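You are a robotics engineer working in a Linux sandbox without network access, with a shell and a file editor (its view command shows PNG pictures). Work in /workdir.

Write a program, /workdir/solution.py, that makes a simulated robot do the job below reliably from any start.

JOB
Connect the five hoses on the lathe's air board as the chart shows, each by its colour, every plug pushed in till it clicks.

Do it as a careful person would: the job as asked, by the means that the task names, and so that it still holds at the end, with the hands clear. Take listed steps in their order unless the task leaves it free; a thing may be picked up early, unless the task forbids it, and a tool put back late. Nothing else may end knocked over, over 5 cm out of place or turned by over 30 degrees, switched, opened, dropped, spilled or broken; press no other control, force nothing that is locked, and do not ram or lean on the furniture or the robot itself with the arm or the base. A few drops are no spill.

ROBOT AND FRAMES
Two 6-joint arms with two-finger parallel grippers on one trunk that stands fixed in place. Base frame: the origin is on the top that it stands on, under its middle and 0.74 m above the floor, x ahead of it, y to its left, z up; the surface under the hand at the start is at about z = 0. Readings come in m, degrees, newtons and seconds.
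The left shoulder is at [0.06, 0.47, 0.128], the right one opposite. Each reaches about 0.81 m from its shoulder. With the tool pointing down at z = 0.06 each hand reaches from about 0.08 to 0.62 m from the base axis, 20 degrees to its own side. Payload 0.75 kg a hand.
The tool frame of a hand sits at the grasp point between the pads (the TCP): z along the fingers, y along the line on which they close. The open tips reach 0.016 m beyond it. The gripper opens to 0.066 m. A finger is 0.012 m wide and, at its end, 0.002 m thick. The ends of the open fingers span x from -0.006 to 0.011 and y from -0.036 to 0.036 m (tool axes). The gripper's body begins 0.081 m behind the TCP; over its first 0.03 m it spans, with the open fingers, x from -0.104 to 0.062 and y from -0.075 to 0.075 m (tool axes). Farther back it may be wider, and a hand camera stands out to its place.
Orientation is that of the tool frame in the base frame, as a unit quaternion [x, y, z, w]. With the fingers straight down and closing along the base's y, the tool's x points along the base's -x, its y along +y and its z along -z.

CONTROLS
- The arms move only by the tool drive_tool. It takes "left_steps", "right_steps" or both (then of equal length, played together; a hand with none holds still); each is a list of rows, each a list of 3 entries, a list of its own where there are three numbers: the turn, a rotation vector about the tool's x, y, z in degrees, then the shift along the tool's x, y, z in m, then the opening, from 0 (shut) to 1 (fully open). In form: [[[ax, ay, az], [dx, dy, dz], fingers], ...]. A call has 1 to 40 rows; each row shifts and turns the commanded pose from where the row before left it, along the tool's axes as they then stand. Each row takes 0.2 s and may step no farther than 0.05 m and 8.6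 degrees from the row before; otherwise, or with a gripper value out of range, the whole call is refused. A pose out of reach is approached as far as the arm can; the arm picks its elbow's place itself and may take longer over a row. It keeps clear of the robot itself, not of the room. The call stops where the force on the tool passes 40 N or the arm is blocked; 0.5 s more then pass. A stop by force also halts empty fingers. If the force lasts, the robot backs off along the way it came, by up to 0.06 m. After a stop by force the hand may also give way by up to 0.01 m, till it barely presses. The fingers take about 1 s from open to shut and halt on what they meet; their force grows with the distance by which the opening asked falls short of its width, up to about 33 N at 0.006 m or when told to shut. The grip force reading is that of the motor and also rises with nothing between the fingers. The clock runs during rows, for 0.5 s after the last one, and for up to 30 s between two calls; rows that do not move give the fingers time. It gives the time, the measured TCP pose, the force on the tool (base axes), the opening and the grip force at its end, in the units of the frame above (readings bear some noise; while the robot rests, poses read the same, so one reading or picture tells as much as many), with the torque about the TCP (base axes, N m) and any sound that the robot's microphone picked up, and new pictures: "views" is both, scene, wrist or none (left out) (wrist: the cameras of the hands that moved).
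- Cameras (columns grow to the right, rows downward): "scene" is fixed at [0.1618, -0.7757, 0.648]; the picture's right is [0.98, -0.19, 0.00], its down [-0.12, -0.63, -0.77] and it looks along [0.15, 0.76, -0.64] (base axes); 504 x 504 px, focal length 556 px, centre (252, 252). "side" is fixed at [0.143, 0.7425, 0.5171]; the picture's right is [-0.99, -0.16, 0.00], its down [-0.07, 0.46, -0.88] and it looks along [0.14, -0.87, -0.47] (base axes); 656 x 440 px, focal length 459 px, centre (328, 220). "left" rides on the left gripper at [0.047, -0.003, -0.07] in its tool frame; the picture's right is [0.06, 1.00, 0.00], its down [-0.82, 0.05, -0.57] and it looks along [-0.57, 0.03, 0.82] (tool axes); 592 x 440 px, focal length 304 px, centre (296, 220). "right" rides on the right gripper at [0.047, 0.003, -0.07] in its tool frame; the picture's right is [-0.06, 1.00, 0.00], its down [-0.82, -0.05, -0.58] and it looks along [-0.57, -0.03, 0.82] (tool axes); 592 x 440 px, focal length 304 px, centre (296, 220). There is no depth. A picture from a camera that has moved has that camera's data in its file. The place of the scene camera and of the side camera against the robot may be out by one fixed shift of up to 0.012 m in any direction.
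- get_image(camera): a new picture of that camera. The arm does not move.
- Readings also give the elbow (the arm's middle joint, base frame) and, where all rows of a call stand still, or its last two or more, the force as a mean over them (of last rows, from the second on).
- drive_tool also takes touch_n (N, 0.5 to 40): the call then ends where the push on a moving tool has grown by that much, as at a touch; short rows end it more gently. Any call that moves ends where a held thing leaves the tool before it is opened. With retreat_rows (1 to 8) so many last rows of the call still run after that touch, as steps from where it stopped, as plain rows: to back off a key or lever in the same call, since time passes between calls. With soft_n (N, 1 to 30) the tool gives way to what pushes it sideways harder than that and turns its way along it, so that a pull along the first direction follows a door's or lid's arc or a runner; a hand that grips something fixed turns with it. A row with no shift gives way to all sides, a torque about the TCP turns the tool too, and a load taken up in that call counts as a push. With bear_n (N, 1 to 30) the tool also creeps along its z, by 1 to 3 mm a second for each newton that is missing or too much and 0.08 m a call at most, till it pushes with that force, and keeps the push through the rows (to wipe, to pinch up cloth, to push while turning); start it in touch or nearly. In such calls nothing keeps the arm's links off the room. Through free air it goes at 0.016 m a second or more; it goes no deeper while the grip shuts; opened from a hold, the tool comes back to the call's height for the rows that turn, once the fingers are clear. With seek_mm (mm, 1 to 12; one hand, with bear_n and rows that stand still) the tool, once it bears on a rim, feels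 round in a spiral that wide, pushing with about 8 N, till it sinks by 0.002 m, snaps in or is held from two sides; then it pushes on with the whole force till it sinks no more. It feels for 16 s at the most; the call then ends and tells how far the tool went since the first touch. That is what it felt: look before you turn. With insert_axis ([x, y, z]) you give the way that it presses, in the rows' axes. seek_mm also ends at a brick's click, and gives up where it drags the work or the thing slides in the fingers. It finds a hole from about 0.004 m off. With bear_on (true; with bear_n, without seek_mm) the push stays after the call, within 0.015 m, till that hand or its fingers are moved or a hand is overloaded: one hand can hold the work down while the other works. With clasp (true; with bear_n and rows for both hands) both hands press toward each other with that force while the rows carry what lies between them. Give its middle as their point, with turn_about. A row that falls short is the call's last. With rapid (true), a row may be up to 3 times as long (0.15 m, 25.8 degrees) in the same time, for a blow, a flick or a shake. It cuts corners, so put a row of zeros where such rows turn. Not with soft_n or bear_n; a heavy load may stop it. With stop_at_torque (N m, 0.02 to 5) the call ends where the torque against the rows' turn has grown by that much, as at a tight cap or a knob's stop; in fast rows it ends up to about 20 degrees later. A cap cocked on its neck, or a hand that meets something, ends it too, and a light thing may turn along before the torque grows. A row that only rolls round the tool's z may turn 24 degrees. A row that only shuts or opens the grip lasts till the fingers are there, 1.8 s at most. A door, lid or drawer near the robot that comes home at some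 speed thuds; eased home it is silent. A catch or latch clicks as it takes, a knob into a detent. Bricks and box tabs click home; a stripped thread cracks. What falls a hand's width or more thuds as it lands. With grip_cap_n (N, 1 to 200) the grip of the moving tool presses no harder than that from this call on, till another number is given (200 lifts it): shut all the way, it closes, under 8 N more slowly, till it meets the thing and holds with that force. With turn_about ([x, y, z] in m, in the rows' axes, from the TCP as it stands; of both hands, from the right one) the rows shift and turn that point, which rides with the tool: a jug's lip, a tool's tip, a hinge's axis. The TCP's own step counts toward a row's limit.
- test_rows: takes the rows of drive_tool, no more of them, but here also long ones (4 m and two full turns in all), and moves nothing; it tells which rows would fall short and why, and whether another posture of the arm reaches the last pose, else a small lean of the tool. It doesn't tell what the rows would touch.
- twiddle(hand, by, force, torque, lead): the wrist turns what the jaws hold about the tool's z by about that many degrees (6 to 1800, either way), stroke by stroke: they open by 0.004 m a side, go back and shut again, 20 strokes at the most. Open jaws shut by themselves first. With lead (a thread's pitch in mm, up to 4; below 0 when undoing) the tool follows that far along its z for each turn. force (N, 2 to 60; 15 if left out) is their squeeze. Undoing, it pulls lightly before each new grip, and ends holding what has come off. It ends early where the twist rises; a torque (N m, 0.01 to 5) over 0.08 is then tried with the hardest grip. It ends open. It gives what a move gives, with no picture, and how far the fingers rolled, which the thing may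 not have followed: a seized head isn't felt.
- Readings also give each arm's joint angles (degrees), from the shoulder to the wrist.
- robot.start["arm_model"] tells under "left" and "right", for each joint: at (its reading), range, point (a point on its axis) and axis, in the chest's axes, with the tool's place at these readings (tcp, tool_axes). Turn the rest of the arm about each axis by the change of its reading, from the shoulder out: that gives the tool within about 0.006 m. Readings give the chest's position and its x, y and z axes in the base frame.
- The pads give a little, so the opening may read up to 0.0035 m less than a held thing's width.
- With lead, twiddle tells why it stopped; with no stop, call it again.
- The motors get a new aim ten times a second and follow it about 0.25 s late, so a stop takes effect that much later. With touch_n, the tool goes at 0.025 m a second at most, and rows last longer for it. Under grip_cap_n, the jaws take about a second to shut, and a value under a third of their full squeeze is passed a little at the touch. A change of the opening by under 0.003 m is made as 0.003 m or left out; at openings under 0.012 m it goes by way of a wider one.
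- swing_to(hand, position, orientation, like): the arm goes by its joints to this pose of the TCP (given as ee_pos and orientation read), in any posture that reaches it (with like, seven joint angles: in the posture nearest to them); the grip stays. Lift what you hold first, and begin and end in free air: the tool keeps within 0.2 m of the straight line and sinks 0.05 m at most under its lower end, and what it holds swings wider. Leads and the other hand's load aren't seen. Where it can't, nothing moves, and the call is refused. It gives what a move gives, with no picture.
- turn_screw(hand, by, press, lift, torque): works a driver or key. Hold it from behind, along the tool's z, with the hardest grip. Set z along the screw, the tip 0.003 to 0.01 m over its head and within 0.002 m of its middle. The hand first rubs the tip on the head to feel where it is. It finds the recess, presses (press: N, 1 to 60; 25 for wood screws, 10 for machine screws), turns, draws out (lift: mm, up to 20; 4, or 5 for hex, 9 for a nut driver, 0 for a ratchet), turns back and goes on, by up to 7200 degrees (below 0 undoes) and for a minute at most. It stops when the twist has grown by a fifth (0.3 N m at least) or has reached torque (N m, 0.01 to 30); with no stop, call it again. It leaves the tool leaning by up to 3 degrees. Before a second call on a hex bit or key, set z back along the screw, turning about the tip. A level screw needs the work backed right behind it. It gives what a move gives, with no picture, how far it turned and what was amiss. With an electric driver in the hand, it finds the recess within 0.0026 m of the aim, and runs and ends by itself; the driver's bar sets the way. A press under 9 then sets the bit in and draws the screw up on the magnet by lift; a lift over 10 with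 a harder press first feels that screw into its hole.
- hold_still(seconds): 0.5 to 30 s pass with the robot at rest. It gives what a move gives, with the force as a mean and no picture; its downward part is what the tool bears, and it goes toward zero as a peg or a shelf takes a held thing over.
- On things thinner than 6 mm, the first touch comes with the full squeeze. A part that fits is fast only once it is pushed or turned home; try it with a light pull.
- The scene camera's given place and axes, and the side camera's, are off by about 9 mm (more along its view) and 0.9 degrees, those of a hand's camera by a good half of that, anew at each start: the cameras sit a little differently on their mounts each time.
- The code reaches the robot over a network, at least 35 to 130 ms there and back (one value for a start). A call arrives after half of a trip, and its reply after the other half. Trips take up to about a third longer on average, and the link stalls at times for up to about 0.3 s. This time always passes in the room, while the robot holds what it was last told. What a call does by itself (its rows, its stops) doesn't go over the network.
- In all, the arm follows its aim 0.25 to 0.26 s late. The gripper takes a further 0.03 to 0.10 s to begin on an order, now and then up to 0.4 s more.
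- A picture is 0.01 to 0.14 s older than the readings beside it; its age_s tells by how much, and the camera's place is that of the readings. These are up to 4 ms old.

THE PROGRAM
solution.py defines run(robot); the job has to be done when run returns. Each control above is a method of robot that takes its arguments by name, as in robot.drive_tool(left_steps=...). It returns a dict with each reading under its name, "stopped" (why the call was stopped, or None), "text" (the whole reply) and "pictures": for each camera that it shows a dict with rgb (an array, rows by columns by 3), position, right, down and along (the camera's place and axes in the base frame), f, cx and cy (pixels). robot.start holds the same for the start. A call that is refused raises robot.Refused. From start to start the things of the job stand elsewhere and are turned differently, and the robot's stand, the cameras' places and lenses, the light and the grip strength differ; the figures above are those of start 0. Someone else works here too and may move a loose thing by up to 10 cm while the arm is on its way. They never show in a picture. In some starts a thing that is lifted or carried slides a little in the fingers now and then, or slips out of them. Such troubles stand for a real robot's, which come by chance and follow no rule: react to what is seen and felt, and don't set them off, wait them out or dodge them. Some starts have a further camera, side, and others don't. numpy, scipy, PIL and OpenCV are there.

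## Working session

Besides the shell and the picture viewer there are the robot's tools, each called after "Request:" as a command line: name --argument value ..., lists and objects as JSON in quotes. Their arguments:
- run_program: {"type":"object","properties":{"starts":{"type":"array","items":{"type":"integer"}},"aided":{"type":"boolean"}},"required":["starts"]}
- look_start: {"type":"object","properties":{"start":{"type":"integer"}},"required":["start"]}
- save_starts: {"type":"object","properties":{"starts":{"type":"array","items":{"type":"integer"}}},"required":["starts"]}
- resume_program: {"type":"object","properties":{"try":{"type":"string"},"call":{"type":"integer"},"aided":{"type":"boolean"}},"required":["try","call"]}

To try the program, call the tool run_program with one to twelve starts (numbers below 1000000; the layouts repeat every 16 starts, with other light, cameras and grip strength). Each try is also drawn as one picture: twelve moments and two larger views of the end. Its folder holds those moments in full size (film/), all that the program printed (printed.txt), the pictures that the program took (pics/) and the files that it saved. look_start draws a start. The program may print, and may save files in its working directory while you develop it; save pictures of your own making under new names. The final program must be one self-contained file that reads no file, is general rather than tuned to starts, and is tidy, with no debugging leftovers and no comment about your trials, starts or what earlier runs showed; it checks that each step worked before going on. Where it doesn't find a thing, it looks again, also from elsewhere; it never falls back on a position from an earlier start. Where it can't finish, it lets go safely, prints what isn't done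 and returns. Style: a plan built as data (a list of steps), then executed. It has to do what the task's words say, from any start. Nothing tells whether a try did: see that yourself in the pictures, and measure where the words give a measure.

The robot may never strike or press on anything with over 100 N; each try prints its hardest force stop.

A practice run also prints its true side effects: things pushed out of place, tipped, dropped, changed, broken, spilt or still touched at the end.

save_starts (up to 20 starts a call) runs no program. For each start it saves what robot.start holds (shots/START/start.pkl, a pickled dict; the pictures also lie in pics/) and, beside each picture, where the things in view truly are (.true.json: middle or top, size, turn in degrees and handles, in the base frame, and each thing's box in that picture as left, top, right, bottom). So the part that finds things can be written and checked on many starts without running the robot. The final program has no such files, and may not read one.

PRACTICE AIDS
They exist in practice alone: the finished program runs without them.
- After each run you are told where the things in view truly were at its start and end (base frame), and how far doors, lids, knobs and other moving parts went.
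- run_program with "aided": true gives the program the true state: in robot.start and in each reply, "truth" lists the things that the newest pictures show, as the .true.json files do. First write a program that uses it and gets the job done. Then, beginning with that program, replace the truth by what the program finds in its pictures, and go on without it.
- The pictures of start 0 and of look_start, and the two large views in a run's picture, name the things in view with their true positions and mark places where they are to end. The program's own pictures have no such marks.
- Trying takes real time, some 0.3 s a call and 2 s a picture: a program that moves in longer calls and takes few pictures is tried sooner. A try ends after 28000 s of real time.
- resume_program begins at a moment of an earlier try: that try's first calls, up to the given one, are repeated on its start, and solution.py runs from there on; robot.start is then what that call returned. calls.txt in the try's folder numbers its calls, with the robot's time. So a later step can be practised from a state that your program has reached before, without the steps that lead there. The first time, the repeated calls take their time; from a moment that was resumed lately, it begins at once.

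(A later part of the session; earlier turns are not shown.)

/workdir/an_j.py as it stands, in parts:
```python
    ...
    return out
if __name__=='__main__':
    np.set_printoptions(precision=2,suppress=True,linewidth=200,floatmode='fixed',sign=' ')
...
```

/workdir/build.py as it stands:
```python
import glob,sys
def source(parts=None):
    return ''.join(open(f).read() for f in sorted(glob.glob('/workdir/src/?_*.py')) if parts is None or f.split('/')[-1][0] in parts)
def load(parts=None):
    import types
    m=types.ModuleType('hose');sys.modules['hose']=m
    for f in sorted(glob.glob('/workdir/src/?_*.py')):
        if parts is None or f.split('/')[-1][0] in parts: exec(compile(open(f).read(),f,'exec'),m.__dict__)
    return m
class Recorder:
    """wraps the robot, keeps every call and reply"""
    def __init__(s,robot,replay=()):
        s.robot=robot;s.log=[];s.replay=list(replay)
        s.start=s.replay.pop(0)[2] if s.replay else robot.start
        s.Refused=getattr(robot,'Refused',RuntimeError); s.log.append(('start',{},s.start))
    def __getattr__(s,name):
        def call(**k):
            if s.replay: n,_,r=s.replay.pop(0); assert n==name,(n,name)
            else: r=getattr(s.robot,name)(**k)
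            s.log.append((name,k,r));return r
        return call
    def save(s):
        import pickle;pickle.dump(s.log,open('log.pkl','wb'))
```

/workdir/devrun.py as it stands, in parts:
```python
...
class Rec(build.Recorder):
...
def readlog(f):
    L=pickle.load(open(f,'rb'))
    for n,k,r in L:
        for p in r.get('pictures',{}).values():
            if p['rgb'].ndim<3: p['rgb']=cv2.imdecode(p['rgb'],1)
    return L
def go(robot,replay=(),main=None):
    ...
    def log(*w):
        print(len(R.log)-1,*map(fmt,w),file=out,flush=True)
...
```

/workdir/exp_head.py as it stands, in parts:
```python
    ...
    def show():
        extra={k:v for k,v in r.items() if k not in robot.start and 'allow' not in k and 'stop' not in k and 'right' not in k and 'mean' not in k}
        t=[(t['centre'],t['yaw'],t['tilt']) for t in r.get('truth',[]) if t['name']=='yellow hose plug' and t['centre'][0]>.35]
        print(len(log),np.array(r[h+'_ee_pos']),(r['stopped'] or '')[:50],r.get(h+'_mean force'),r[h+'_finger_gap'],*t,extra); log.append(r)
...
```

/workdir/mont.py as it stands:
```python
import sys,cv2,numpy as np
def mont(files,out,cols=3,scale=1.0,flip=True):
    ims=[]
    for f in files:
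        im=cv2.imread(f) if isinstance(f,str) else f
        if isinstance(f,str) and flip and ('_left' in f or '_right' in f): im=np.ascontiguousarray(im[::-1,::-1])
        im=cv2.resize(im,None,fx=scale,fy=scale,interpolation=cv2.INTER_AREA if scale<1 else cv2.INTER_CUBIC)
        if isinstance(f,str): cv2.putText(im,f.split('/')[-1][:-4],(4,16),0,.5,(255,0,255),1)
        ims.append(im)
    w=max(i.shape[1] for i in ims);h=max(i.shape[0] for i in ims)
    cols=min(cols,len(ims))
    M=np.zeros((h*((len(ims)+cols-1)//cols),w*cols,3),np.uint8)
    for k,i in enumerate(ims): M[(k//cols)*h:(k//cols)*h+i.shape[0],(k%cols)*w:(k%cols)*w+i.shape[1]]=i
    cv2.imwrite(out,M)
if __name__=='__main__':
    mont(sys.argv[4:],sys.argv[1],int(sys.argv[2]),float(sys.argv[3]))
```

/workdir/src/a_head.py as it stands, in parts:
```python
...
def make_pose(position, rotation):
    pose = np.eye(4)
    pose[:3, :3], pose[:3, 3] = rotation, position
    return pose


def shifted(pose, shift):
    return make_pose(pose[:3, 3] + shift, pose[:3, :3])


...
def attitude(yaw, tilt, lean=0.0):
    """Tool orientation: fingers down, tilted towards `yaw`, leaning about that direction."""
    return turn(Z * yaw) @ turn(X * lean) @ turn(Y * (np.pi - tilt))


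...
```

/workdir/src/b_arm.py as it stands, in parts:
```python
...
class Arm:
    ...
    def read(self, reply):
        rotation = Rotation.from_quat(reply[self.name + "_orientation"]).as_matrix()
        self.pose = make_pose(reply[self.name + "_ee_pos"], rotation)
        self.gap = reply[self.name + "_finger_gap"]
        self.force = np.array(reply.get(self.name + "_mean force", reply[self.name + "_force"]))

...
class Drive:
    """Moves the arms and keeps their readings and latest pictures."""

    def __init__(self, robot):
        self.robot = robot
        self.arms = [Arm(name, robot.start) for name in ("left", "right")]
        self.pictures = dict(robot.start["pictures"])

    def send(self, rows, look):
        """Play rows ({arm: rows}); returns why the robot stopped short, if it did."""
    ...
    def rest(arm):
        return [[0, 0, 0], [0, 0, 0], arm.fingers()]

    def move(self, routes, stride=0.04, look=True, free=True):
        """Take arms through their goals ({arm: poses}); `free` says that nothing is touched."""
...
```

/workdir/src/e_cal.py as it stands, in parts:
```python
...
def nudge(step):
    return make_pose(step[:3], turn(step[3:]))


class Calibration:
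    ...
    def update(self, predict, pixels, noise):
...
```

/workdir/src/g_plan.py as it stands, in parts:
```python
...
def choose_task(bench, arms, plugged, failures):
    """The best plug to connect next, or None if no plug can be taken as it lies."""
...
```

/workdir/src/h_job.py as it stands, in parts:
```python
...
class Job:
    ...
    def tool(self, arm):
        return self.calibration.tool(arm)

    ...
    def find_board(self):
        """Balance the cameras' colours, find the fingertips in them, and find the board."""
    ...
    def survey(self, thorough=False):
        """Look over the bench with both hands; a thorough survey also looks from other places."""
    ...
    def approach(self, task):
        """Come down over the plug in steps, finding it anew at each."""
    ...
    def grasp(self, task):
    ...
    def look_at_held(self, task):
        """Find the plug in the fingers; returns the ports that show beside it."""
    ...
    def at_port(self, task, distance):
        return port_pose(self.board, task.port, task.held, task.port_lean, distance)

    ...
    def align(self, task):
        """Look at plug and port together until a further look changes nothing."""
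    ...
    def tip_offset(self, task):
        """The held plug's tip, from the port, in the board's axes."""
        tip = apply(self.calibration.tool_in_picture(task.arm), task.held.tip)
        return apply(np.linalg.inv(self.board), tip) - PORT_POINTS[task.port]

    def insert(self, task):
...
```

View /workdir/runs/015_start2/film.png

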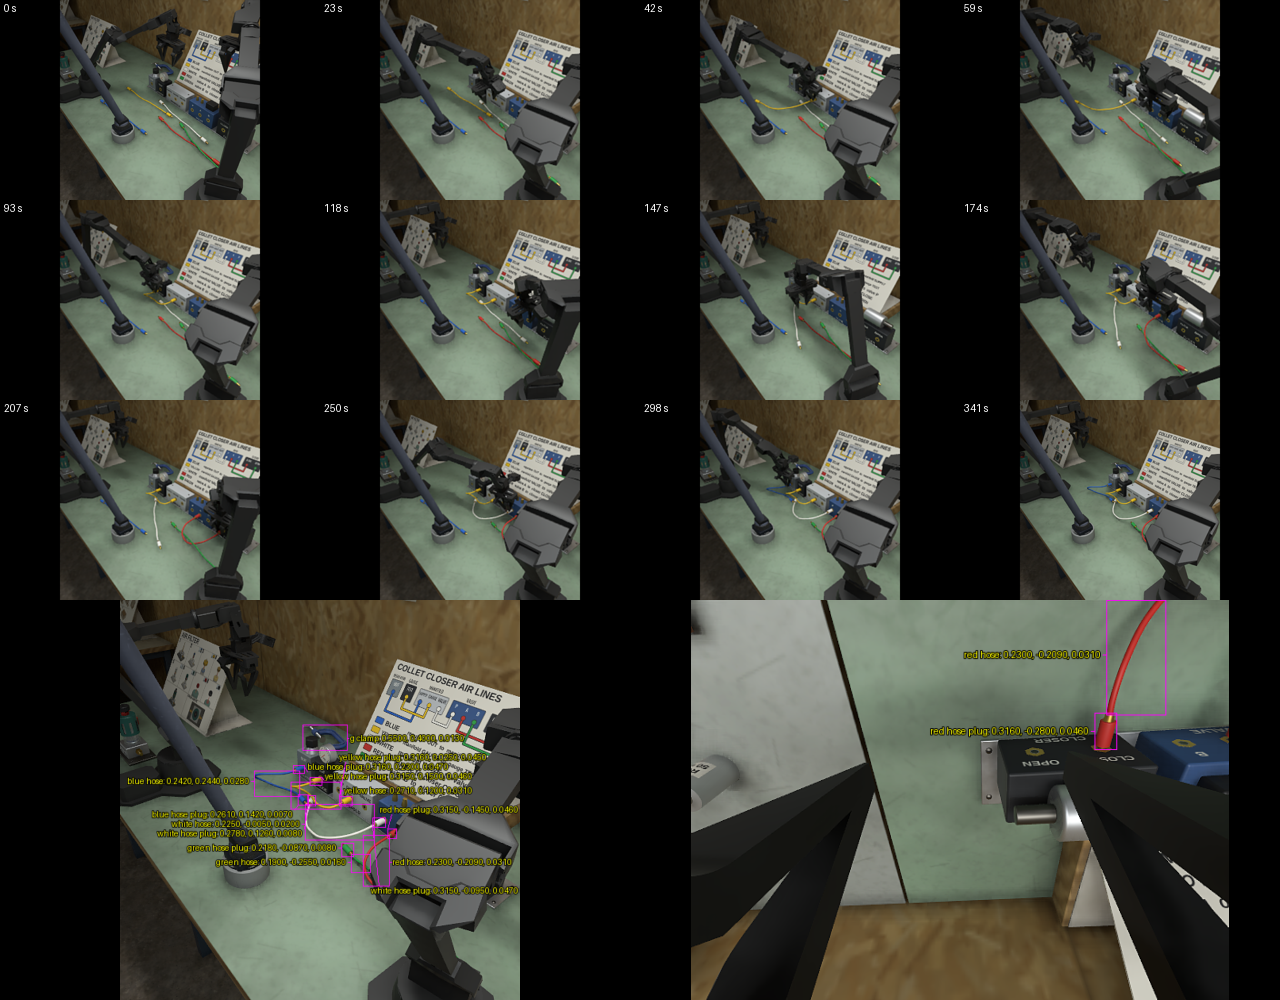

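```bash
cd /workdir && cat > show.py <<'EOF'
"""python3 show.py run cols scale call[l|r][:x0,y0,x1,y1] ... -> v/t.png (pictures turned upright)"""
import sys,devrun,cv2,numpy as np,mont,glob
def pics(L,spec):
    crop=None
    if ':' in spec: spec,c=spec.split(':');crop=list(map(int,c.split(',')))
    side={'l':['left'],'r':['right']}.get(spec[-1],['left','right']);i=int(spec.rstrip('lr'))
    out=[]
    for s in side:
        p=L[i][2]['pictures'].get(s)
        if p is None: continue
        im=np.ascontiguousarray(p['rgb'][::-1,::-1,::-1])
        if crop: im=np.ascontiguousarray(im[crop[1]:crop[3],crop[0]:crop[2]])
        out.append((f'{i}{s[0]}',im))
    return out
if __name__=='__main__':
    ims=[];sc=float(sys.argv[2]);L=None
    for a in sys.argv[3:]:
        if '_start' in a: L=devrun.readlog(f'/workdir/runs/{a}/log.pkl');continue
        for n,im in pics(L,a):
            im=cv2.resize(im,None,fx=sc,fy=sc,interpolation=cv2.INTER_AREA if sc<1 else cv2.INTER_CUBIC)
            cv2.putText(im,n,(4,16),0,.5,(255,0,255),1);ims.append(im)
    mont.mont(ims,'/workdir/v/t.png',int(sys.argv[1]),1.0)
EOF
python3 show.py 3 1.0 015_start1 163 166 167 015_start2 57 60 61
```

```text
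(no output)
```

View /workdir/v/t.png

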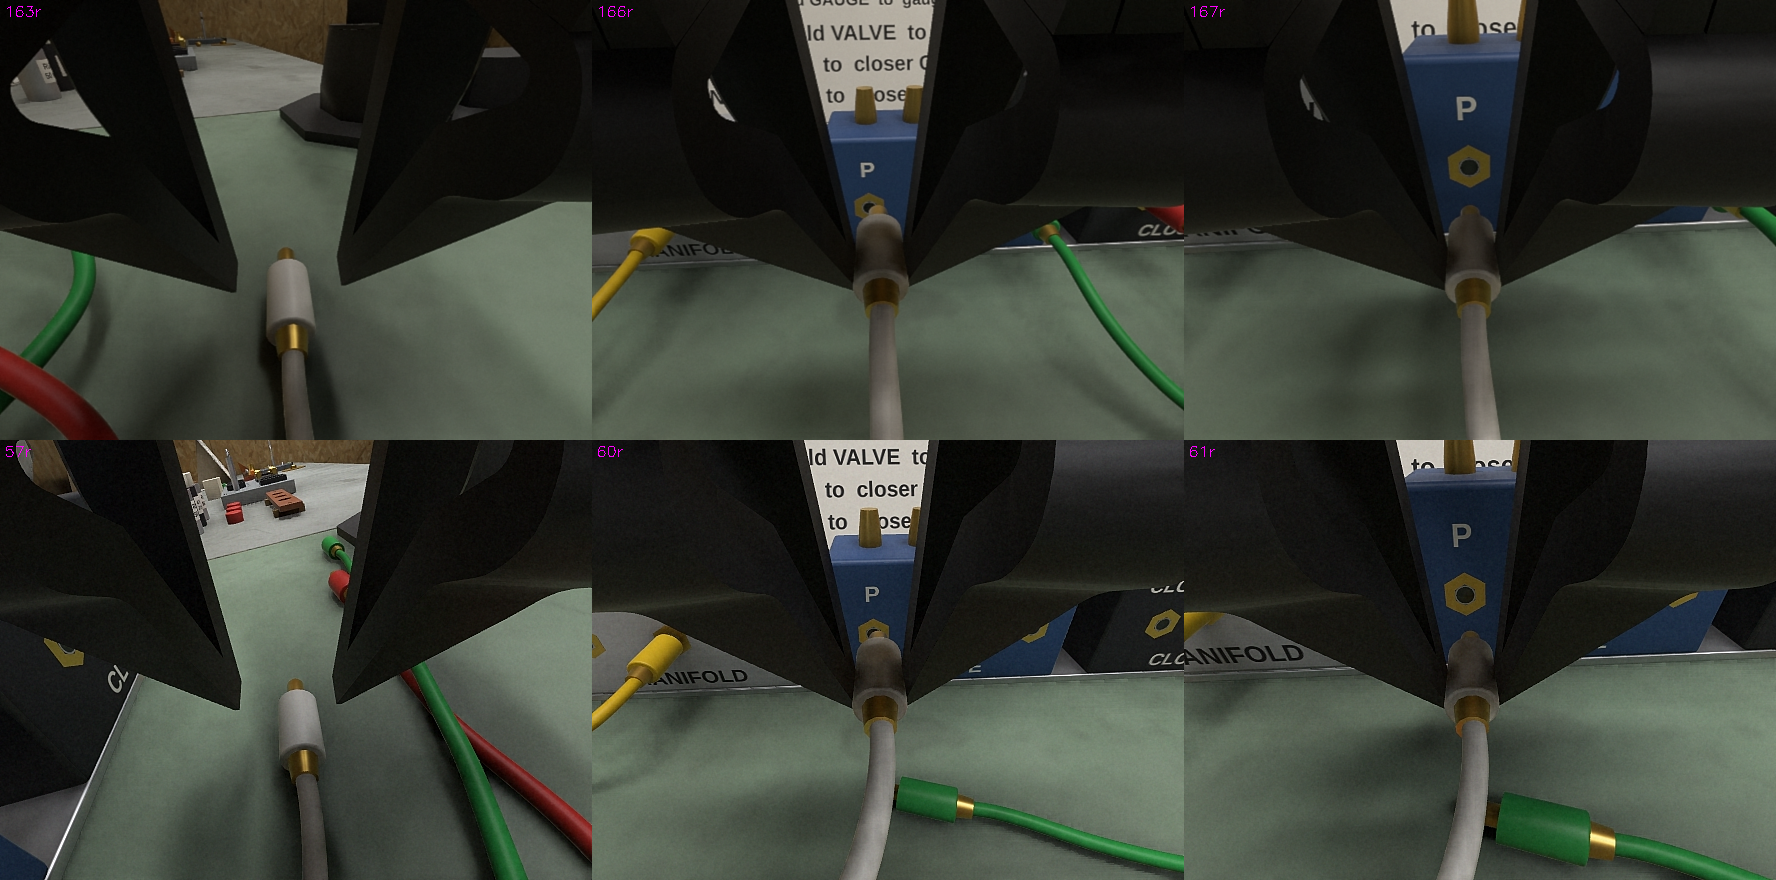

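```bash
cd /workdir && awk '$1>=79 && $1<=85 || $1>=133 && $1<=141 || $1>=166 && $1<=200' runs/015_start14/o.txt | grep -v bench | cut -c1-170 | head -70; grep -n "force" runs/015_start2/calls.txt runs/015_start2/o.txt | cut -c1-200| head
```

```text
79 task left GAUGE (398.2 -29.2 8.0) 20.00 28.00 0.0000 6.17
80 SETBACK the arm stopped short: left hand out of reach, approached as far as the arm can
85 task right GAUGE (398.6 -28.4 7.7) 12.00 28.00 10.00 6.97
133 task left VALVE (367.9 125.3 6.0) 12.00 -10.00 -10.00 7.97
134 hover 0.0053 (366.3 128.3 8.8) (-33.2 999.2 21.7) 0.74 0.0300
135 close (366.7 128.0 8.9) (-36.5 997.4 62.7) 0.63
136 down (0.4 -0.0 1.6) (2.0 -3.8 6.1)
139 SETBACK the arm stopped short: stopped in row 19 (left hand): the force on the tool passed its limit at 40 N (the readings are from after the stop); the commanded pos
166 task right CLOSE (174.4 -341.0 7.1) 20.00 -10.00 0.0000 -1.70
167 hover 0.0032 (171.9 -341.7 7.3) (-473.2 -880.6 24.4) 0.70 0.0300
168 close (172.0 -341.6 7.1) (-472.1 -880.6 40.0) 0.67
169 down (0.4 0.6 1.1) (2.3 0.9 13.1)
171 held (-1.8 -0.2 13.5) (-966.5 -6.7 256.5) 0.58 0.0136 [CLOSE]
172 held (-2.0 -0.3 13.9) (-970.5 -4.2 241.1) 0.59 0.0136 [CLOSE]
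172 align 0.0076 (-0.1 0.1 -0.1 -0.1 -0.3 -0.2)
173 held (-1.9 -0.1 13.8) (-970.9 2.8 239.4) 0.60 0.0136 [CLOSE]
173 align 0.0017 (0.0 0.1 0.0 -0.1 0.0 -0.2)
174 near (-14.7 -1.4 -1.2)
175 near (-6.8 0.8 -0.0)
176 near (-3.5 -0.1 0.6)
177 in (-1.9 -0.2 -0.5) (-31.1 -8.6 -2.4)
178 wiggled (-1.6 -0.5 -1.7) (-26.8 -3.8 0.9)
179 held (-1.6 -0.3 13.5) (-975.6 -3.5 219.7) 0.57 0.0136 [CLOSE]
179 seen (-2.2 -0.5 -0.8)
181 held (-1.6 -0.2 13.5) (-976.3 12.0 216.2) 0.60 0.0136 [CLOSE]
181 align 0.0012 (-0.1 0.2 -0.1 -0.2 -0.4 -0.6)
182 near (-12.5 -0.6 0.9)
183 near (-7.0 0.3 -0.4)
184 near (-3.5 -0.3 -0.5)
185 in (-1.9 -0.6 0.4) (-27.6 -2.4 2.0)
186 wiggled (-1.5 -1.1 -1.1) (-28.2 -5.8 -0.5)
187 held (-1.5 -0.2 13.6) (-979.6 6.1 200.7) 0.57 0.0136 [CLOSE]
187 seen (-1.8 -0.8 -1.1)
189 held (-1.4 -0.2 13.4) (-979.5 15.3 200.8) 0.60 0.0136 [CLOSE]
189 align 0.0011 (-0.1 0.1 -0.1 -0.2 -0.3 -0.4)
190 near (-14.9 0.8 1.0)
191 near (-7.4 1.1 -0.3)
192 near (-2.1 0.8 0.5)
193 near (-1.9 -0.9 -0.8)
194 near (-1.9 -0.9 -0.7)
195 near (-1.9 -0.7 -0.4)
196 in (-1.8 -1.0 -0.3) (-28.9 -6.6 1.1)
197 wiggled (-1.3 -1.1 -2.7) (-27.0 -4.6 -0.7)
198 held (-1.0 -0.2 13.1) (-989.1 10.4 146.9) 0.56 0.0136 [CLOSE]
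198 seen (-1.8 -1.3 -1.2)
200 held (-1.2 -0.1 13.3) (-989.7 20.0 141.5) 0.60 0.0136 [CLOSE]
200 align 0.0018 (-0.0 0.1 -0.0 -0.1 -0.2 -0.2)
```

```bash
cd /workdir && python3 show.py 3 1.0 015_start14 134 135 174 180 190 200 && python3 - <<'EOF'
import devrun,numpy as np
np.set_printoptions(precision=3,suppress=True)
L=devrun.readlog('runs/015_start14/log.pkl')
for i in (79,80,81,134,135,136,137,138,139):
    n,k,r=L[i];print(i,n,{a:len(b) for a,b in k.items() if 'steps' in a},r['left_ee_pos'],r['left_joint angles'],r['left_force'],r['left_finger_gap'],(r['stopped'] or '')[:40])
L=devrun.readlog('runs/015_start2/log.pkl')
for i,(n,k,r) in enumerate(L):
    if r.get('stopped'): print(i,r['stopped'][:80],r['left_ee_pos'],r['right_ee_pos'],r['left_force'])
EOF
```

```text
79 drive_tool {'left_steps': 5, 'right_steps': 5} [0.2834, 0.2072, 0.2454] [39.9, 14.6, 0.0, 73.7, 19.7, 119.3, 45.8] [-12.1, 8.8, -6.6] 0.0657 
80 drive_tool {'left_steps': 17, 'right_steps': 17} [0.3182, 0.1342, 0.2175] [53.1, 33.1, 0.0, 47.1, -1.8, 125.3, 26.3] [-12.9, 18.1, -10.2] 0.0446 
81 drive_tool {'left_steps': 1} [0.3184, 0.1341, 0.2176] [53.2, 33.2, 0.0, 47.0, -1.9, 125.3, 26.3] [-12.4, 16.3, -7.9] 0.0446 
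134 drive_tool {'left_steps': 17, 'right_steps': 17} [0.3673, 0.1255, 0.1017] [51.0, 17.0, 0.0, 92.5, -7.3, 61.0, 141.5] [2.2, -1.7, 4.2] 0.045 
135 drive_tool {'left_steps': 4} [0.3676, 0.1263, 0.048] [56.0, 30.4, 0.0, 83.2, -19.0, 73.7, 154.2] [-8.1, 13.0, -0.1] 0.0291 
136 drive_tool {'left_steps': 5} [0.3688, 0.1262, 0.0223] [55.9, 32.7, 0.0, 84.6, -19.6, 70.2, 155.6] [2.0, -3.8, 6.1] 0.0291 
137 drive_tool {'left_steps': 1} [0.3686, 0.1266, 0.0213] [56.0, 32.8, 0.0, 84.6, -19.9, 70.2, 155.7] [1.5, -2.9, 7.2] 0.0136 
138 drive_tool {'left_steps': 19} [0.3579, 0.0162, 0.0782] [61.6, 35.4, 0.0, 67.7, -14.2, 69.8, 73.4] [7.5, -12.1, 1.9] 0.0136 stopped in row 19 (left hand): the forceTraceback (most recent call last):
  File "<stdin>", line 5, in <module>
KeyError: 'left_ee_pos'
```

View /workdir/v/t.png

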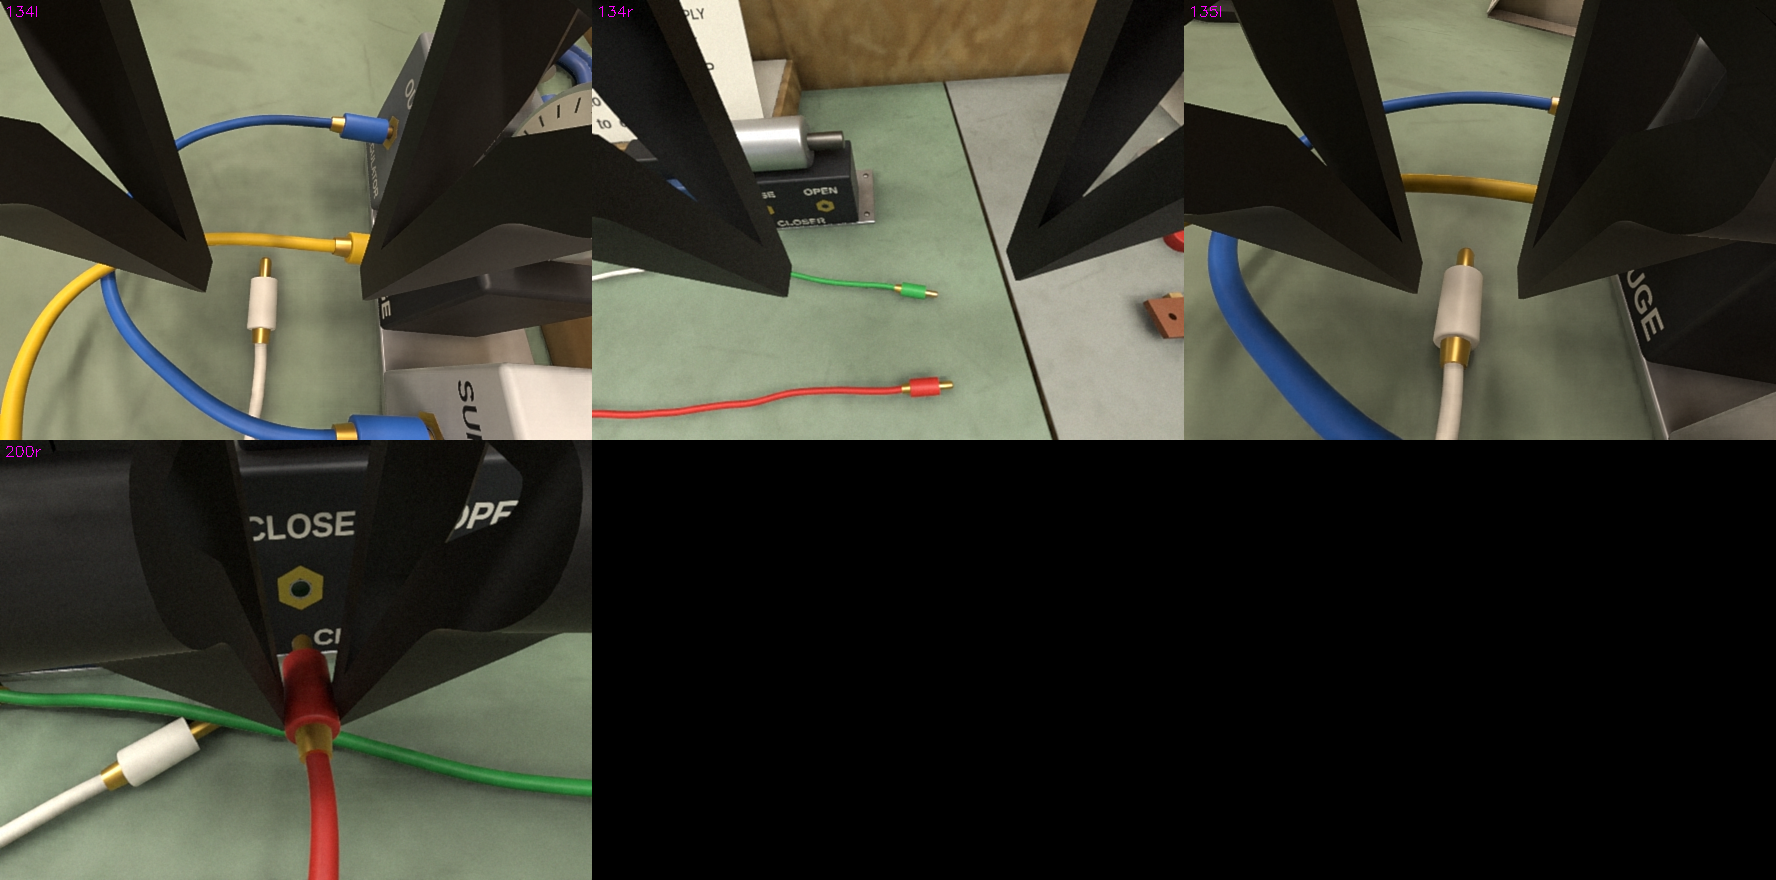

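```bash
cd /workdir && grep -n "seen" runs/015_start14/o.txt | cut -c1-60 | sed -n '1,40p' | tr '\n' ';'; python3 show.py 5 3.0 015_start14 179r:240,150,360,290 187r:240,150,360,290 198r:240,150,360,290 207r:240,150,360,290 215r:240,150,360,290 
```

```text
18:23 seen (-2.6 0.7 -1.2);27:31 seen (-3.3 -1.0 -0.5);38:40 seen (-2.9 -1.3 -0.5);51:52 seen (5.9 -0.3 3.0);70:73 seen (8.3 -0.9 2.3);89:97 seen (6.8 0.0 2.0);106:116 seen (-1.7 -1.2 -0.5);118:127 seen (8.1 -0.1 4.0);143:160 seen (8.0 0.5 2.1);161:179 seen (-2.2 -0.5 -0.8);170:187 seen (-1.8 -0.8 -1.1);182:198 seen (-1.8 -1.3 -1.2);191:206 seen (-1.6 -0.5 -0.6);203:217 seen (-1.5 -1.6 0.2);212:225 seen (-1.6 -0.4 -0.9);221:233 seen (-1.5 0.0 -0.2);231:242 seen (-1.4 -0.4 -0.4);247:261 seen (-2.1 0.0 -0.5);259:272 seen (-2.2 -2.2 -1.2);269:281 seen (-1.8 -0.2 -0.8);281:292 seen (-2.3 -0.6 -1.0);290:300 seen (-2.0 -0.0 -0.6);300:309 seen (-1.6 -1.4 -1.5);310:318 seen (7.4 0.3 2.4);332:341 seen (6.8 0.7 2.2);349:360 seen (-1.5 0.7 -0.5);358:368 seen (7.5 1.1 1.8);374:386 seen (-1.8 -0.9 -0.3);387:398 seen (6.5 0.9 2.2);404:417 seen (6.0 0.6 2.2);
```

View /workdir/v/t.png

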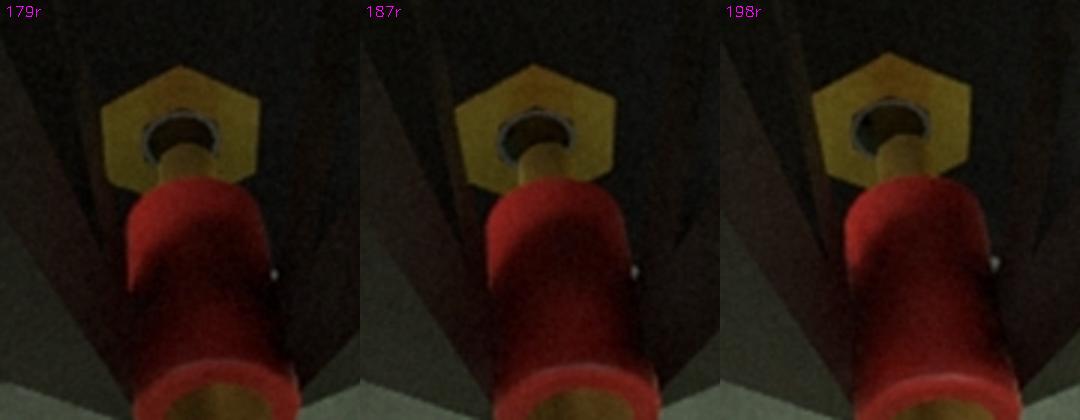

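```bash
cd /workdir && cat > st.py <<'EOF'
import sys,glob,re,numpy as np
np.set_printoptions(precision=1,suppress=True,linewidth=200)
def vec(l,k=0): return np.array(list(map(float,re.findall(r'\(([^)]*)\)',l)[k].split())))
R=[]
for d in sorted(x for a in sys.argv[1:] for x in glob.glob(f'/workdir/runs/{a}*')):
    try:T=open(d+'/o.txt').read().split('\n')
    except: continue
    for l in T:
        w=l.split()
        if len(w)<2: continue
        if w[1]=='task': arm,port=w[2:4];n=0
        elif w[1]=='near': near=vec(l)
        elif w[1]=='in': i=vec(l);ok=0
        elif w[1]=='pushed': ok=1
        elif w[1]=='seen': R.append((d[14:],arm,port,n,ok,near,i,vec(l),w[0]));n+=1
if __name__=='__main__':
  for arm in('left','right'):
    for ok in (1,0):
        S=[r for r in R if r[1]==arm and r[4]==ok]
        if not S: continue
        print(arm,ok,len(S),*[f'{n} {np.mean([r[k] for r in S],0)}+-{np.std([r[k] for r in S],0)}' for n,k in(('near',5),('in',6),('seen',7))])
  F=[r for r in R if r[3]==0];print('first try',np.mean([r[4] for r in F]),len(F))
EOF
python3 st.py 013 014 015; python3 - <<'EOF'
import sys;sys.argv=['','013','014','015']
import st
for r in st.R:
    if r[3]==0: print(r[0],r[8],r[1][0],r[2],r[4],r[5],r[6],r[7])
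EOF
```

```text
left 1 25 near [-3.1  0.1  0.1]+-[0.8 0.5 0.7] in [ 3.  -0.5  0.7]+-[2.8 0.9 1.3] seen [ 5.6 -0.6  1.8]+-[3.5 1.  2. ]
left 0 7 near [-3.   0.2 -0.6]+-[0.7 0.5 0.4] in [-1.5  0.  -0.3]+-[0.9 1.2 0.4] seen [-2.   0.3 -1.1]+-[0.9 1.6 1.3]
right 1 22 near [-2.7  0.2  0.3]+-[0.7 0.5 0.4] in [3.6 0.  1.2]+-[1.7 0.4 1.1] seen [7.1 0.3 1.2]+-[1.7 0.4 1. ]
right 0 16 near [-2.8 -0.2 -0.1]+-[0.6 0.4 0.4] in [-1.6 -0.4  0. ]+-[0.4 0.6 0.4] seen [-1.8 -0.6 -0.7]+-[0.3 0.7 0.4]
first try 0.8095238095238095 42
014_start0 22 r OPEN 1 [-2.8  0.4  0.3] [ 0.5  0.3 -1.1] [7.3 0.  1.6]
014_start0 41 r B 1 [-3.   0.4  0.2] [-0.7  1.2 -2.3] [-0.   0.5 -1.4]
014_start0 84 l GAUGE 1 [-2.4  1.5  1. ] [ 0.  -0.7 -0.1] [ 9.4 -0.1  1.5]
014_start0 104 l TEST 1 [-3.5 -0.6  0. ] [-0.9 -2.8 -1.7] [-0.5 -2.6 -2.1]
014_start0 142 l OUT 1 [-2.8  0.3  0.7] [-0.1 -0.4 -0.5] [7.9 0.2 0.6]
014_start0 161 l SUPPLY 1 [-3.4  0.3 -0.2] [-1.  -2.1 -1.7] [-1.3 -2.7 -2.2]
014_start0 210 r A 1 [-2.1  0.8  0.2] [-0.1  0.4 -0.2] [ 9.8 -0.   1.3]
014_start0 230 r CLOSE 1 [-3.3 -0.4  0.7] [ 3.2 -0.2  0.4] [8.2 0.6 1.8]
015_start0 28 r OPEN 1 [-3.4 -0.2 -0.5] [4.1 0.1 1.7] [7.2 1.3 1.7]
015_start0 48 r B 1 [-2.1 -0.2 -0.1] [ 5.4 -0.2  1.8] [6.4 0.3 1.5]
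015_start0 67 r CLOSE 1 [-2.5  0.4  0.2] [ 4.8 -0.4  1.9] [7.7 0.3 0.9]
015_start0 89 r A 1 [-1.8  0.   0.7] [ 4.2 -0.5  1.6] [6.6 0.1 1.7]
015_start0 109 l OUT 1 [-3.1 -0.1 -0.1] [3.6 1.1 1.7] [ 6.9 -0.6  1.3]
015_start0 127 l SUPPLY 1 [-3.3 -0.3 -0.5] [5.7 0.6 0.8] [ 7.4 -0.4  2.3]
015_start0 145 l GAUGE 1 [-3.8  0.2  0.2] [5.7 0.8 1.2] [7.8 0.8 1.4]
015_start0 165 l TEST 1 [-3.9 -0.1 -0.5] [4.2 0.5 1.1] [ 7.6 -0.1  1.3]
015_start1 20 l OUT 1 [-3.9  0.5 -0.1] [4.9 0.6 0.8] [ 8.  -0.3  1.9]
015_start1 41 l TEST 0 [-2.9  0.9 -1.1] [-1.   2.1 -0.8] [-1.8  3.3 -4.2]
015_start1 82 l GAUGE 1 [-3.7  0.   0.3] [ 5.2 -0.6  1.3] [ 6.8 -0.5  1.8]
015_start1 106 r CLOSE 1 [-2.9  0.   0.1] [ 4.6 -0.2  1.1] [8.1 0.2 0.1]
015_start1 125 r B 1 [-2.4 -0.1  0.2] [ 4.  -0.1  1.1] [ 7.  -0.1 -0.2]
015_start1 155 r OPEN 1 [-1.7  1.6  0.5] [3.3 0.1 1.5] [ 7.3  0.  -0.2]
015_start1 189 l VALVE 1 [-3.8 -0.3  0.2] [ 5.5 -0.6  1.8] [5.3 0.4 2.8]
015_start1 211 r A 1 [-2.7 -0.6 -0.4] [ 3.8 -0.4  1.4] [7.6 0.3 0.3]
015_start1 241 l P 1 [-3.4 -0.3  0.3] [ 5.  -0.6  1.9] [6.5 0.2 4.2]
015_start14 23 l OUT 0 [-2.9 -0.1 -0.7] [-2.5  0.4 -0.7] [-2.6  0.7 -1.2]
015_start14 73 l SUPPLY 1 [-1.5  1.3  1.6] [ 5.4 -0.5  1.7] [ 8.3 -0.9  2.3]
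015_start14 97 r GAUGE 1 [-3.7 -0.1  0.4] [ 4.5 -0.3  1.5] [6.8 0.  2. ]
015_start14 116 l TEST 0 [-2.4 -0.3 -0.2] [-2.3 -1.1  0.4] [-1.7 -1.2 -0.5]
015_start14 160 r A 1 [-1.1  0.7  1.6] [ 5.  -0.   0.9] [8.  0.5 2.1]
015_start14 179 r CLOSE 0 [-3.5 -0.1  0.6] [-1.9 -0.2 -0.5] [-2.2 -0.5 -0.8]
015_start14 261 r CLOSE 0 [-2.4 -0.1  0. ] [-1.7 -0.1 -0.3] [-2.1  0.  -0.5]
015_start14 341 r P 1 [-1.8  0.   0.3] [3.6 0.1 2. ] [6.8 0.7 2.2]
015_start14 360 r VALVE 0 [-2.2 -0.  -0. ] [-0.4  0.5  1.3] [-1.5  0.7 -0.5]
015_start14 386 r OPEN 0 [-3.9 -0.2 -0.5] [-1.2 -0.7 -0.4] [-1.8 -0.9 -0.3]
015_start14 417 r B 1 [-3.6  0.4 -0.2] [3.4 0.  1.4] [6.  0.6 2.2]
015_start2 20 l GAUGE 1 [-3.8 -0.2 -0.4] [5.3 0.  3.6] [ 4.6 -0.3  4.6]
015_start2 49 l TEST 1 [-2.2 -0.2  0.3] [ 6.1 -0.5  1.6] [ 7.  -0.5  4.2]
015_start2 80 r A 1 [-3.5 -0.   0.4] [5.8 0.  1.4] [ 8.1 -0.2  1.2]
015_start2 102 r CLOSE 1 [-2.1  0.9  0.8] [ 4.8 -0.2  3.1] [8.4 0.2 0.5]
015_start2 123 l P 1 [-3.  -0.3 -2.3] [7.1 0.3 1.5] [ 6.5 -0.1  4.3]
015_start2 146 l OUT 0 [-3.   1.1 -1. ] [-0.6  1.3 -0.6] [-0.7  1.4 -0.2]
```

```bash
cd /workdir && sed -n 1,12p runs/015_start14/o.txt | cut -c1-200; python3 - <<'EOF'
import devrun
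L=devrun.readlog('runs/015_start14/log.pkl')
print([ (i,L[i][2].get('left_finger_gap')) for i in range(9,15)])
print(L[1][2]['truth'][:2] if 'truth' in L[1][2] else L[1][2].keys())
EOF
cat > exp3.py <<'EOF'
import numpy as np,cv2
def main(H,R):
    job=H.Job(R);job.find_board();job.survey()
    task=H.choose_task(job.bench,job.arms,job.plugged,job.failures)
    job.approach(task);job.grasp(task);arm=task.arm;D=H.DEG
    def shot(n):
        r=R.get_image(camera='scene')
        cv2.imwrite(f'x_{n}.png',r['pictures']['scene']['rgb'][...,::-1])
        H.log(n,job.tool(arm)[:3,3],[(t['name'],np.array(t.get('middle',t.get('top')))) for t in r.get('truth',[]) if 'blue' in t['name']])
    job.move({arm:[H.shifted(job.tool(arm),.05*H.Z)]},look=False)
    for z in (.1,.15,.2,.25,.3):
        job.move({arm:[H.make_pose([.33,.2,z],H.attitude(0,20*D))]},look=False);shot(f'z{z}')
    job.move({arm:[H.make_pose([.33,.2,.2],H.attitude(0,-15*D))]},look=False);shot('down35')
    job.move({arm:[H.make_pose([.33,.2,.25],H.attitude(0,20*D))]},look=False)
    job.move({arm:[H.shifted(job.at_port(task,.065),.04*H.Z)]},stride=.03);shot('pre')
    job.look_at_held(task)
    for off in ((0,.0025,0),(0,0,-.0025),(0,-.002,.003)):
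        job.align(task)
        undo=np.linalg.inv(H.nudge(job.calibration.state[job.calibration.PICTURE]))
        for d in (.013,.007,.0035):
            job.move({arm:[H.shifted(job.at_port(task,d),np.array(off))@undo]},stride=.008,look=False)
        H.log('near',job.tip_offset(task))
        r=R.drive_tool(left_steps=[job.drive.rest(arm)]*2,bear_n=15,seek_mm=4,insert_axis=task.held.axis.tolist(),views='wrist')
        arm.read(r);job.drive.pictures.update(r['pictures']);H.log('seek',job.tip_offset(task),r['stopped'],r['text'][:700])
        arm.aim=arm.pose;arm.sag=np.zeros(6)
        job.look_at_held(task);H.log('seen',job.tip_offset(task))
        job.move({arm:[H.shifted(job.tool(arm),-.025*H.X)]},stride=.008,look=False,free=False)
EOF
cat > solution.py <<'EOF'
import sys;sys.path.insert(0,'/workdir')
import devrun,exp3
def run(robot): devrun.go(robot,devrun.readlog('/workdir/runs/015_start14/log.pkl')[:13],exp3.main)
EOF
```

```text
8 bench [[blue (73.5 217.4 7.3) 111 0.74 0.0300] [white (366.7 125.4 7.0) 91 0.73 0.0283] [red (242.1 -106.2 6.7) 90 0.73 0.0300] [red (240.1 -443.0 7.3) -88 0.72 0.0300] [yellow (396.8 -29.7 7.6) -86
8 task left OUT (185.1 -99.5 7.8) 20.00 0.0000 0.0000 3.48
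9 hover 0.0026 (183.8 -100.2 8.0) (348.0 -936.3 47.5) 0.62 0.0300
10 close (184.2 -99.8 6.7) (331.3 -942.9 35.3) 0.64
11 down (0.2 -0.1 1.4) (0.2 -4.8 5.5)
13 held (-1.5 0.2 12.0) (-950.6 5.2 310.4) 0.64 0.0136 [OUT]
14 held (-1.5 0.1 12.3) (-951.0 -5.2 309.0) 0.62 0.0136 [OUT]
14 align 0.0016 (-0.1 0.1 -0.1 -0.2 -0.3 -0.4)
15 near (-13.3 -0.8 0.4)
16 near (-7.1 1.1 -0.3)
17 near (-2.0 -0.7 0.0)
18 near (-2.8 -0.5 -0.8)
[(9, 0.045), (10, 0.0319), (11, 0.0319), (12, 0.0136), (13, 0.0136), (14, 0.0136)]
[{'name': 'blue hose', 'centre': [0.127, 0.06, 0.004], 'corners': [[0.076, 0.201, 0.007], [0.177, -0.081, 0.007], [0.177, -0.081, 0.007], [0.076, 0.201, 0.007]], 'top_z': 0.007}, {'name': 'blue hose plug', 'centre': [0.069, 0.221, 0.007], 'size': [0.015, 0.015, 0.046], 'yaw': -107.0, 'tilt': 90, 'foot_top_z': [0.0, 0.015]}]
```

```bash
cd /workdir && sed -i "s/np.array(t.get('middle',t.get('top')))/np.array(t['centre'])/" exp3.py && cat runs/015_start14/solution.py
```

```text
import sys; sys.path.insert(0,'/workdir')
import devrun
def run(robot): devrun.go(robot)
```

Request:
resume_program --try "015_start14" --call 12 --aided true

```text
start 14: the program ran to its end; ended at 96 s after 35 calls; force stops 2, the hardest at 40 N; side effects: ab blue hose b is still touched; picture: runs/016_start14/film.png
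truly, at the start (base frame, m): blue hose middle [0.127, 0.06, 0.004]; blue hose plug middle [0.069, 0.221, 0.007], turned -107.0 degrees; blue hose plug middle [0.184, -0.101, 0.007], turned -95.0 degrees; yellow hose middle [0.397, 0.142, 0.005]; yellow hose plug middle [0.407, 0.312, 0.007], turned 174.0 degrees; yellow hose plug middle [0.396, -0.029, 0.007], turned 2.0 degrees; white hose middle [0.376, -0.039, 0.004]; white hose plug middle [0.364, 0.131, 0.007], turned -125.0 degrees; white hose plug middle [0.391, -0.209, 0.007], turned -74.0 degrees; red hose middle [0.243, -0.274, 0.004]; red hose plug middle [0.242, -0.103, 0.007], turned -129.0 degrees; red hose plug middle [0.244, -0.445, 0.007], turned -119.0 degrees; green hose middle [0.375, -0.279, 0.01]; green hose plug middle [0.42, -0.115, 0.008], turned -14.0 degrees; green hose plug middle [0.335, -0.445, 0.007], turned 166.0 degrees; hose chart middle [0.644, -0.06, 0.193], turned -90.0 degrees
truly, at the end (base frame, m): blue hose middle [0.221, 0.218, 0.024]; blue hose plug middle [0.054, 0.188, 0.008], turned 102.0 degrees; blue hose plug middle [0.388, 0.231, 0.044], turned -148.0 degrees; yellow hose middle [0.397, 0.142, 0.005]; yellow hose plug middle [0.407, 0.312, 0.007], turned 174.0 degrees; yellow hose plug middle [0.396, -0.029, 0.007], turned 2.0 degrees; white hose middle [0.376, -0.039, 0.004]; white hose plug middle [0.364, 0.131, 0.007], turned -125.0 degrees; white hose plug middle [0.391, -0.209, 0.007], turned -74.0 degrees; red hose middle [0.243, -0.274, 0.004]; red hose plug middle [0.242, -0.103, 0.007], turned -129.0 degrees; red hose plug middle [0.244, -0.445, 0.007], turned -119.0 degrees; green hose middle [0.375, -0.279, 0.01]; green hose plug middle [0.42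, -0.115, 0.008], turned -14.0 degrees; green hose plug middle [0.335, -0.445, 0.007], turned 166.0 degrees; g clamp middle [0.65, 0.4, 0.013], turned -105.0 degrees
```

```bash
cd /workdir && tail -n +6 runs/016_start14/o.txt | cut -c1-900; python3 mont.py v/t.png 4 0.9 runs/016_start14/x_z0.1.png runs/016_start14/x_z0.15.png runs/016_start14/x_z0.2.png runs/016_start14/x_z0.25.png runs/016_start14/x_z0.3.png runs/016_start14/x_down35.png runs/016_start14/x_pre.png
```

```text
19 z0.2 (331.1 201.5 200.7) [[blue hose (192.0 222.0 117.0)] [blue hose plug (61.0 259.0 15.0)] [blue hose plug (338.0 204.0 190.0)]]
21 z0.25 (330.2 199.6 250.4) [[blue hose (204.0 213.0 152.0)] [blue hose plug (99.0 235.0 20.0)] [blue hose plug (338.0 203.0 240.0)]]
23 z0.3 (329.6 200.6 299.8) [[blue hose (228.0 204.0 184.0)] [blue hose plug (178.0 205.0 23.0)] [blue hose plug (337.0 204.0 289.0)]]
25 down35 (330.5 198.6 201.4) [[blue hose (200.0 201.0 161.0)] [blue hose plug (166.0 203.0 23.0)] [blue hose plug (330.0 202.0 187.0)]]
28 pre (336.1 227.3 98.4) [[blue hose (183.0 206.0 45.0)] [blue hose plug (28.0 148.0 8.0)] [blue hose plug (343.0 230.0 87.0)]]
28 held (-1.5 0.1 12.3) (-949.7 -4.7 313.0) 0.63 0.0136 [OUT]
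29 held (-1.6 0.2 12.6) (-952.7 -0.3 303.8) 0.64 0.0136 [OUT]
29 align 0.0030 (0.0 0.1 0.0 -0.1 0.0 -0.3)
32 near (-2.8 2.6 1.0)
33 seek (6.8 -0.6 -2.3) stopped in row 2 (left hand): it sank and bears again, or is held from two sides; the commanded pose is now the measured one t: 63.9
left_ee_pos: [0.4129, 0.2299, 0.0551]
left_orientation: [0.016, 0.988, 0.034, 0.147]
left_force: [-2.9, 2.9, -1.5]
left_mean force: [-19.18, 5.84, 0.67]
left_torque: [-0.27, -0.1, -0.05]
left_finger_gap: 0.0136
left_finger_force: 30.8
left_joint angles: [40.6, 14.5, 0.0, 107.2, -18.2, 49.0, 49.5]
left_elbow: [0.1609, 0.3841, 0.4038]
right_ee_pos: [0.2562, -0.4265, 0.2523]
right_orientation: [-0.007, 0.999, -0.027, 0.015]
right_force: [1.8, 0.9, 1.2]
right_mean force: [1.58, 0.72, 0.26]
right_torque: [-0.03, 0.11, -0.01]
right_finger_gap: 0.066
right_finger_force: 0.1
right_joint angles: [15.9, -30.4, 0.0, 113.7, -3.5, 95.9, 14.6]
right_elbow: [-0.036, -0.4968, 0.417]
left joints allo
33 held (1.0 0.3 10.4) (-980.4 30.7 194.7) 0.60 0.0136 []
33 seen (3.6 0.1 2.0)
35 held (0.4 0.3 11.5) (-983.3 6.0 182.0) 0.63 0.0136 [OUT]
35 align 0.0036 (-0.1 0.1 -0.1 -0.1 -0.5 -0.2)
36 held (0.2 0.3 11.8) (-985.3 2.9 170.9) 0.64 0.0136 [OUT]
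36 align 0.0013 (-0.1 0.1 -0.2 -0.2 -0.7 -0.4)
39 near (-2.9 0.8 -2.7)
40 seek (8.0 -0.5 -0.8) stopped in row 2 (left hand): the force on the tool passed its limit at 40 N (the readings are from after the stop); the commanded pose is now the measured one t: 83.5
left_ee_pos: [0.4168, 0.2316, 0.0564]
left_orientation: [0.024, 0.997, 0.042, 0.059]
left_force: [-2.5, 2.7, -0.7]
left_mean force: [-19.82, 5.52, 0.38]
left_torque: [-0.15, -0.08, 0.01]
left_finger_gap: 0.0136
left_finger_force: 30.8
left_joint angles: [37.4, 18.8, 0.0, 98.7, -9.0, 60.2, 38.9]
left_elbow: [0.1821, 0.377, 0.3929]
right_ee_pos: [0.256, -0.4265, 0.2524]
right_orientation: [-0.008, 0.999, -0.027, 0.016]
right_force: [0.4, 0.4, 0.5]
right_mean force: [1.18, 0.18, 0.4]
right_torque: [0.05, 0.0, 0.0]
right_finger_gap: 0.066
right_finger_force: 0.1
right_joint angles: [16.0, -30.4, 0.0, 113.8, -3.5, 95.8, 14.6]
right_elbow: [-0.0368, -0.4981, 0.417]
left joints allow a turn
40 held (2.0 0.1 10.9) (-996.1 4.4 88.6) 0.62 0.0136 []
40 seen (6.0 -0.9 1.7)
42 held (1.9 0.2 11.1) (-997.2 3.0 74.3) 0.63 0.0136 [OUT]
42 align 0.0026 (-0.2 0.0 -0.2 -0.0 -0.6 -0.1)
45 near (-3.4 -1.9 3.3)
46 seek (3.8 -0.2 2.0) stopped in row 2 (left hand): the force on the tool passed its limit at 40 N (the readings are from after the stop); the commanded pose is now the measured one t: 94.0
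left_ee_pos: [0.4146, 0.2326, 0.0575]
left_orientation: [0.022, 0.999, 0.039, 0.028]
left_force: [-1.1, -0.4, 0.2]
left_mean force: [-19.56, 11.6, 2.68]
left_torque: [-0.03, -0.06, 0.0]
left_finger_gap: 0.0136
left_finger_force: 31.1
left_joint angles: [36.4, 19.8, 0.0, 96.7, -6.1, 63.5, 36.5]
left_elbow: [0.1871, 0.3771, 0.39]
right_ee_pos: [0.256, -0.4265, 0.2524]
right_orientation: [-0.008, 0.999, -0.027, 0.016]
right_force: [0.4, 1.2, -0.6]
right_mean force: [0.7, 0.11, 0.32]
right_torque: [0.02, 0.02, -0.02]
right_finger_gap: 0.066
right_finger_force: 0.0
right_joint angles: [16.0, -30.5, 0.0, 113.8, -3.5, 95.8, 14.6]
right_elbow: [-0.0368, -0.4981, 0.417]
left joints allow a tu
46 held (2.0 0.1 10.9) (-995.4 -2.1 95.7) 0.64 0.0136 [OUT]
46 seen (3.6 -0.5 1.5)
```

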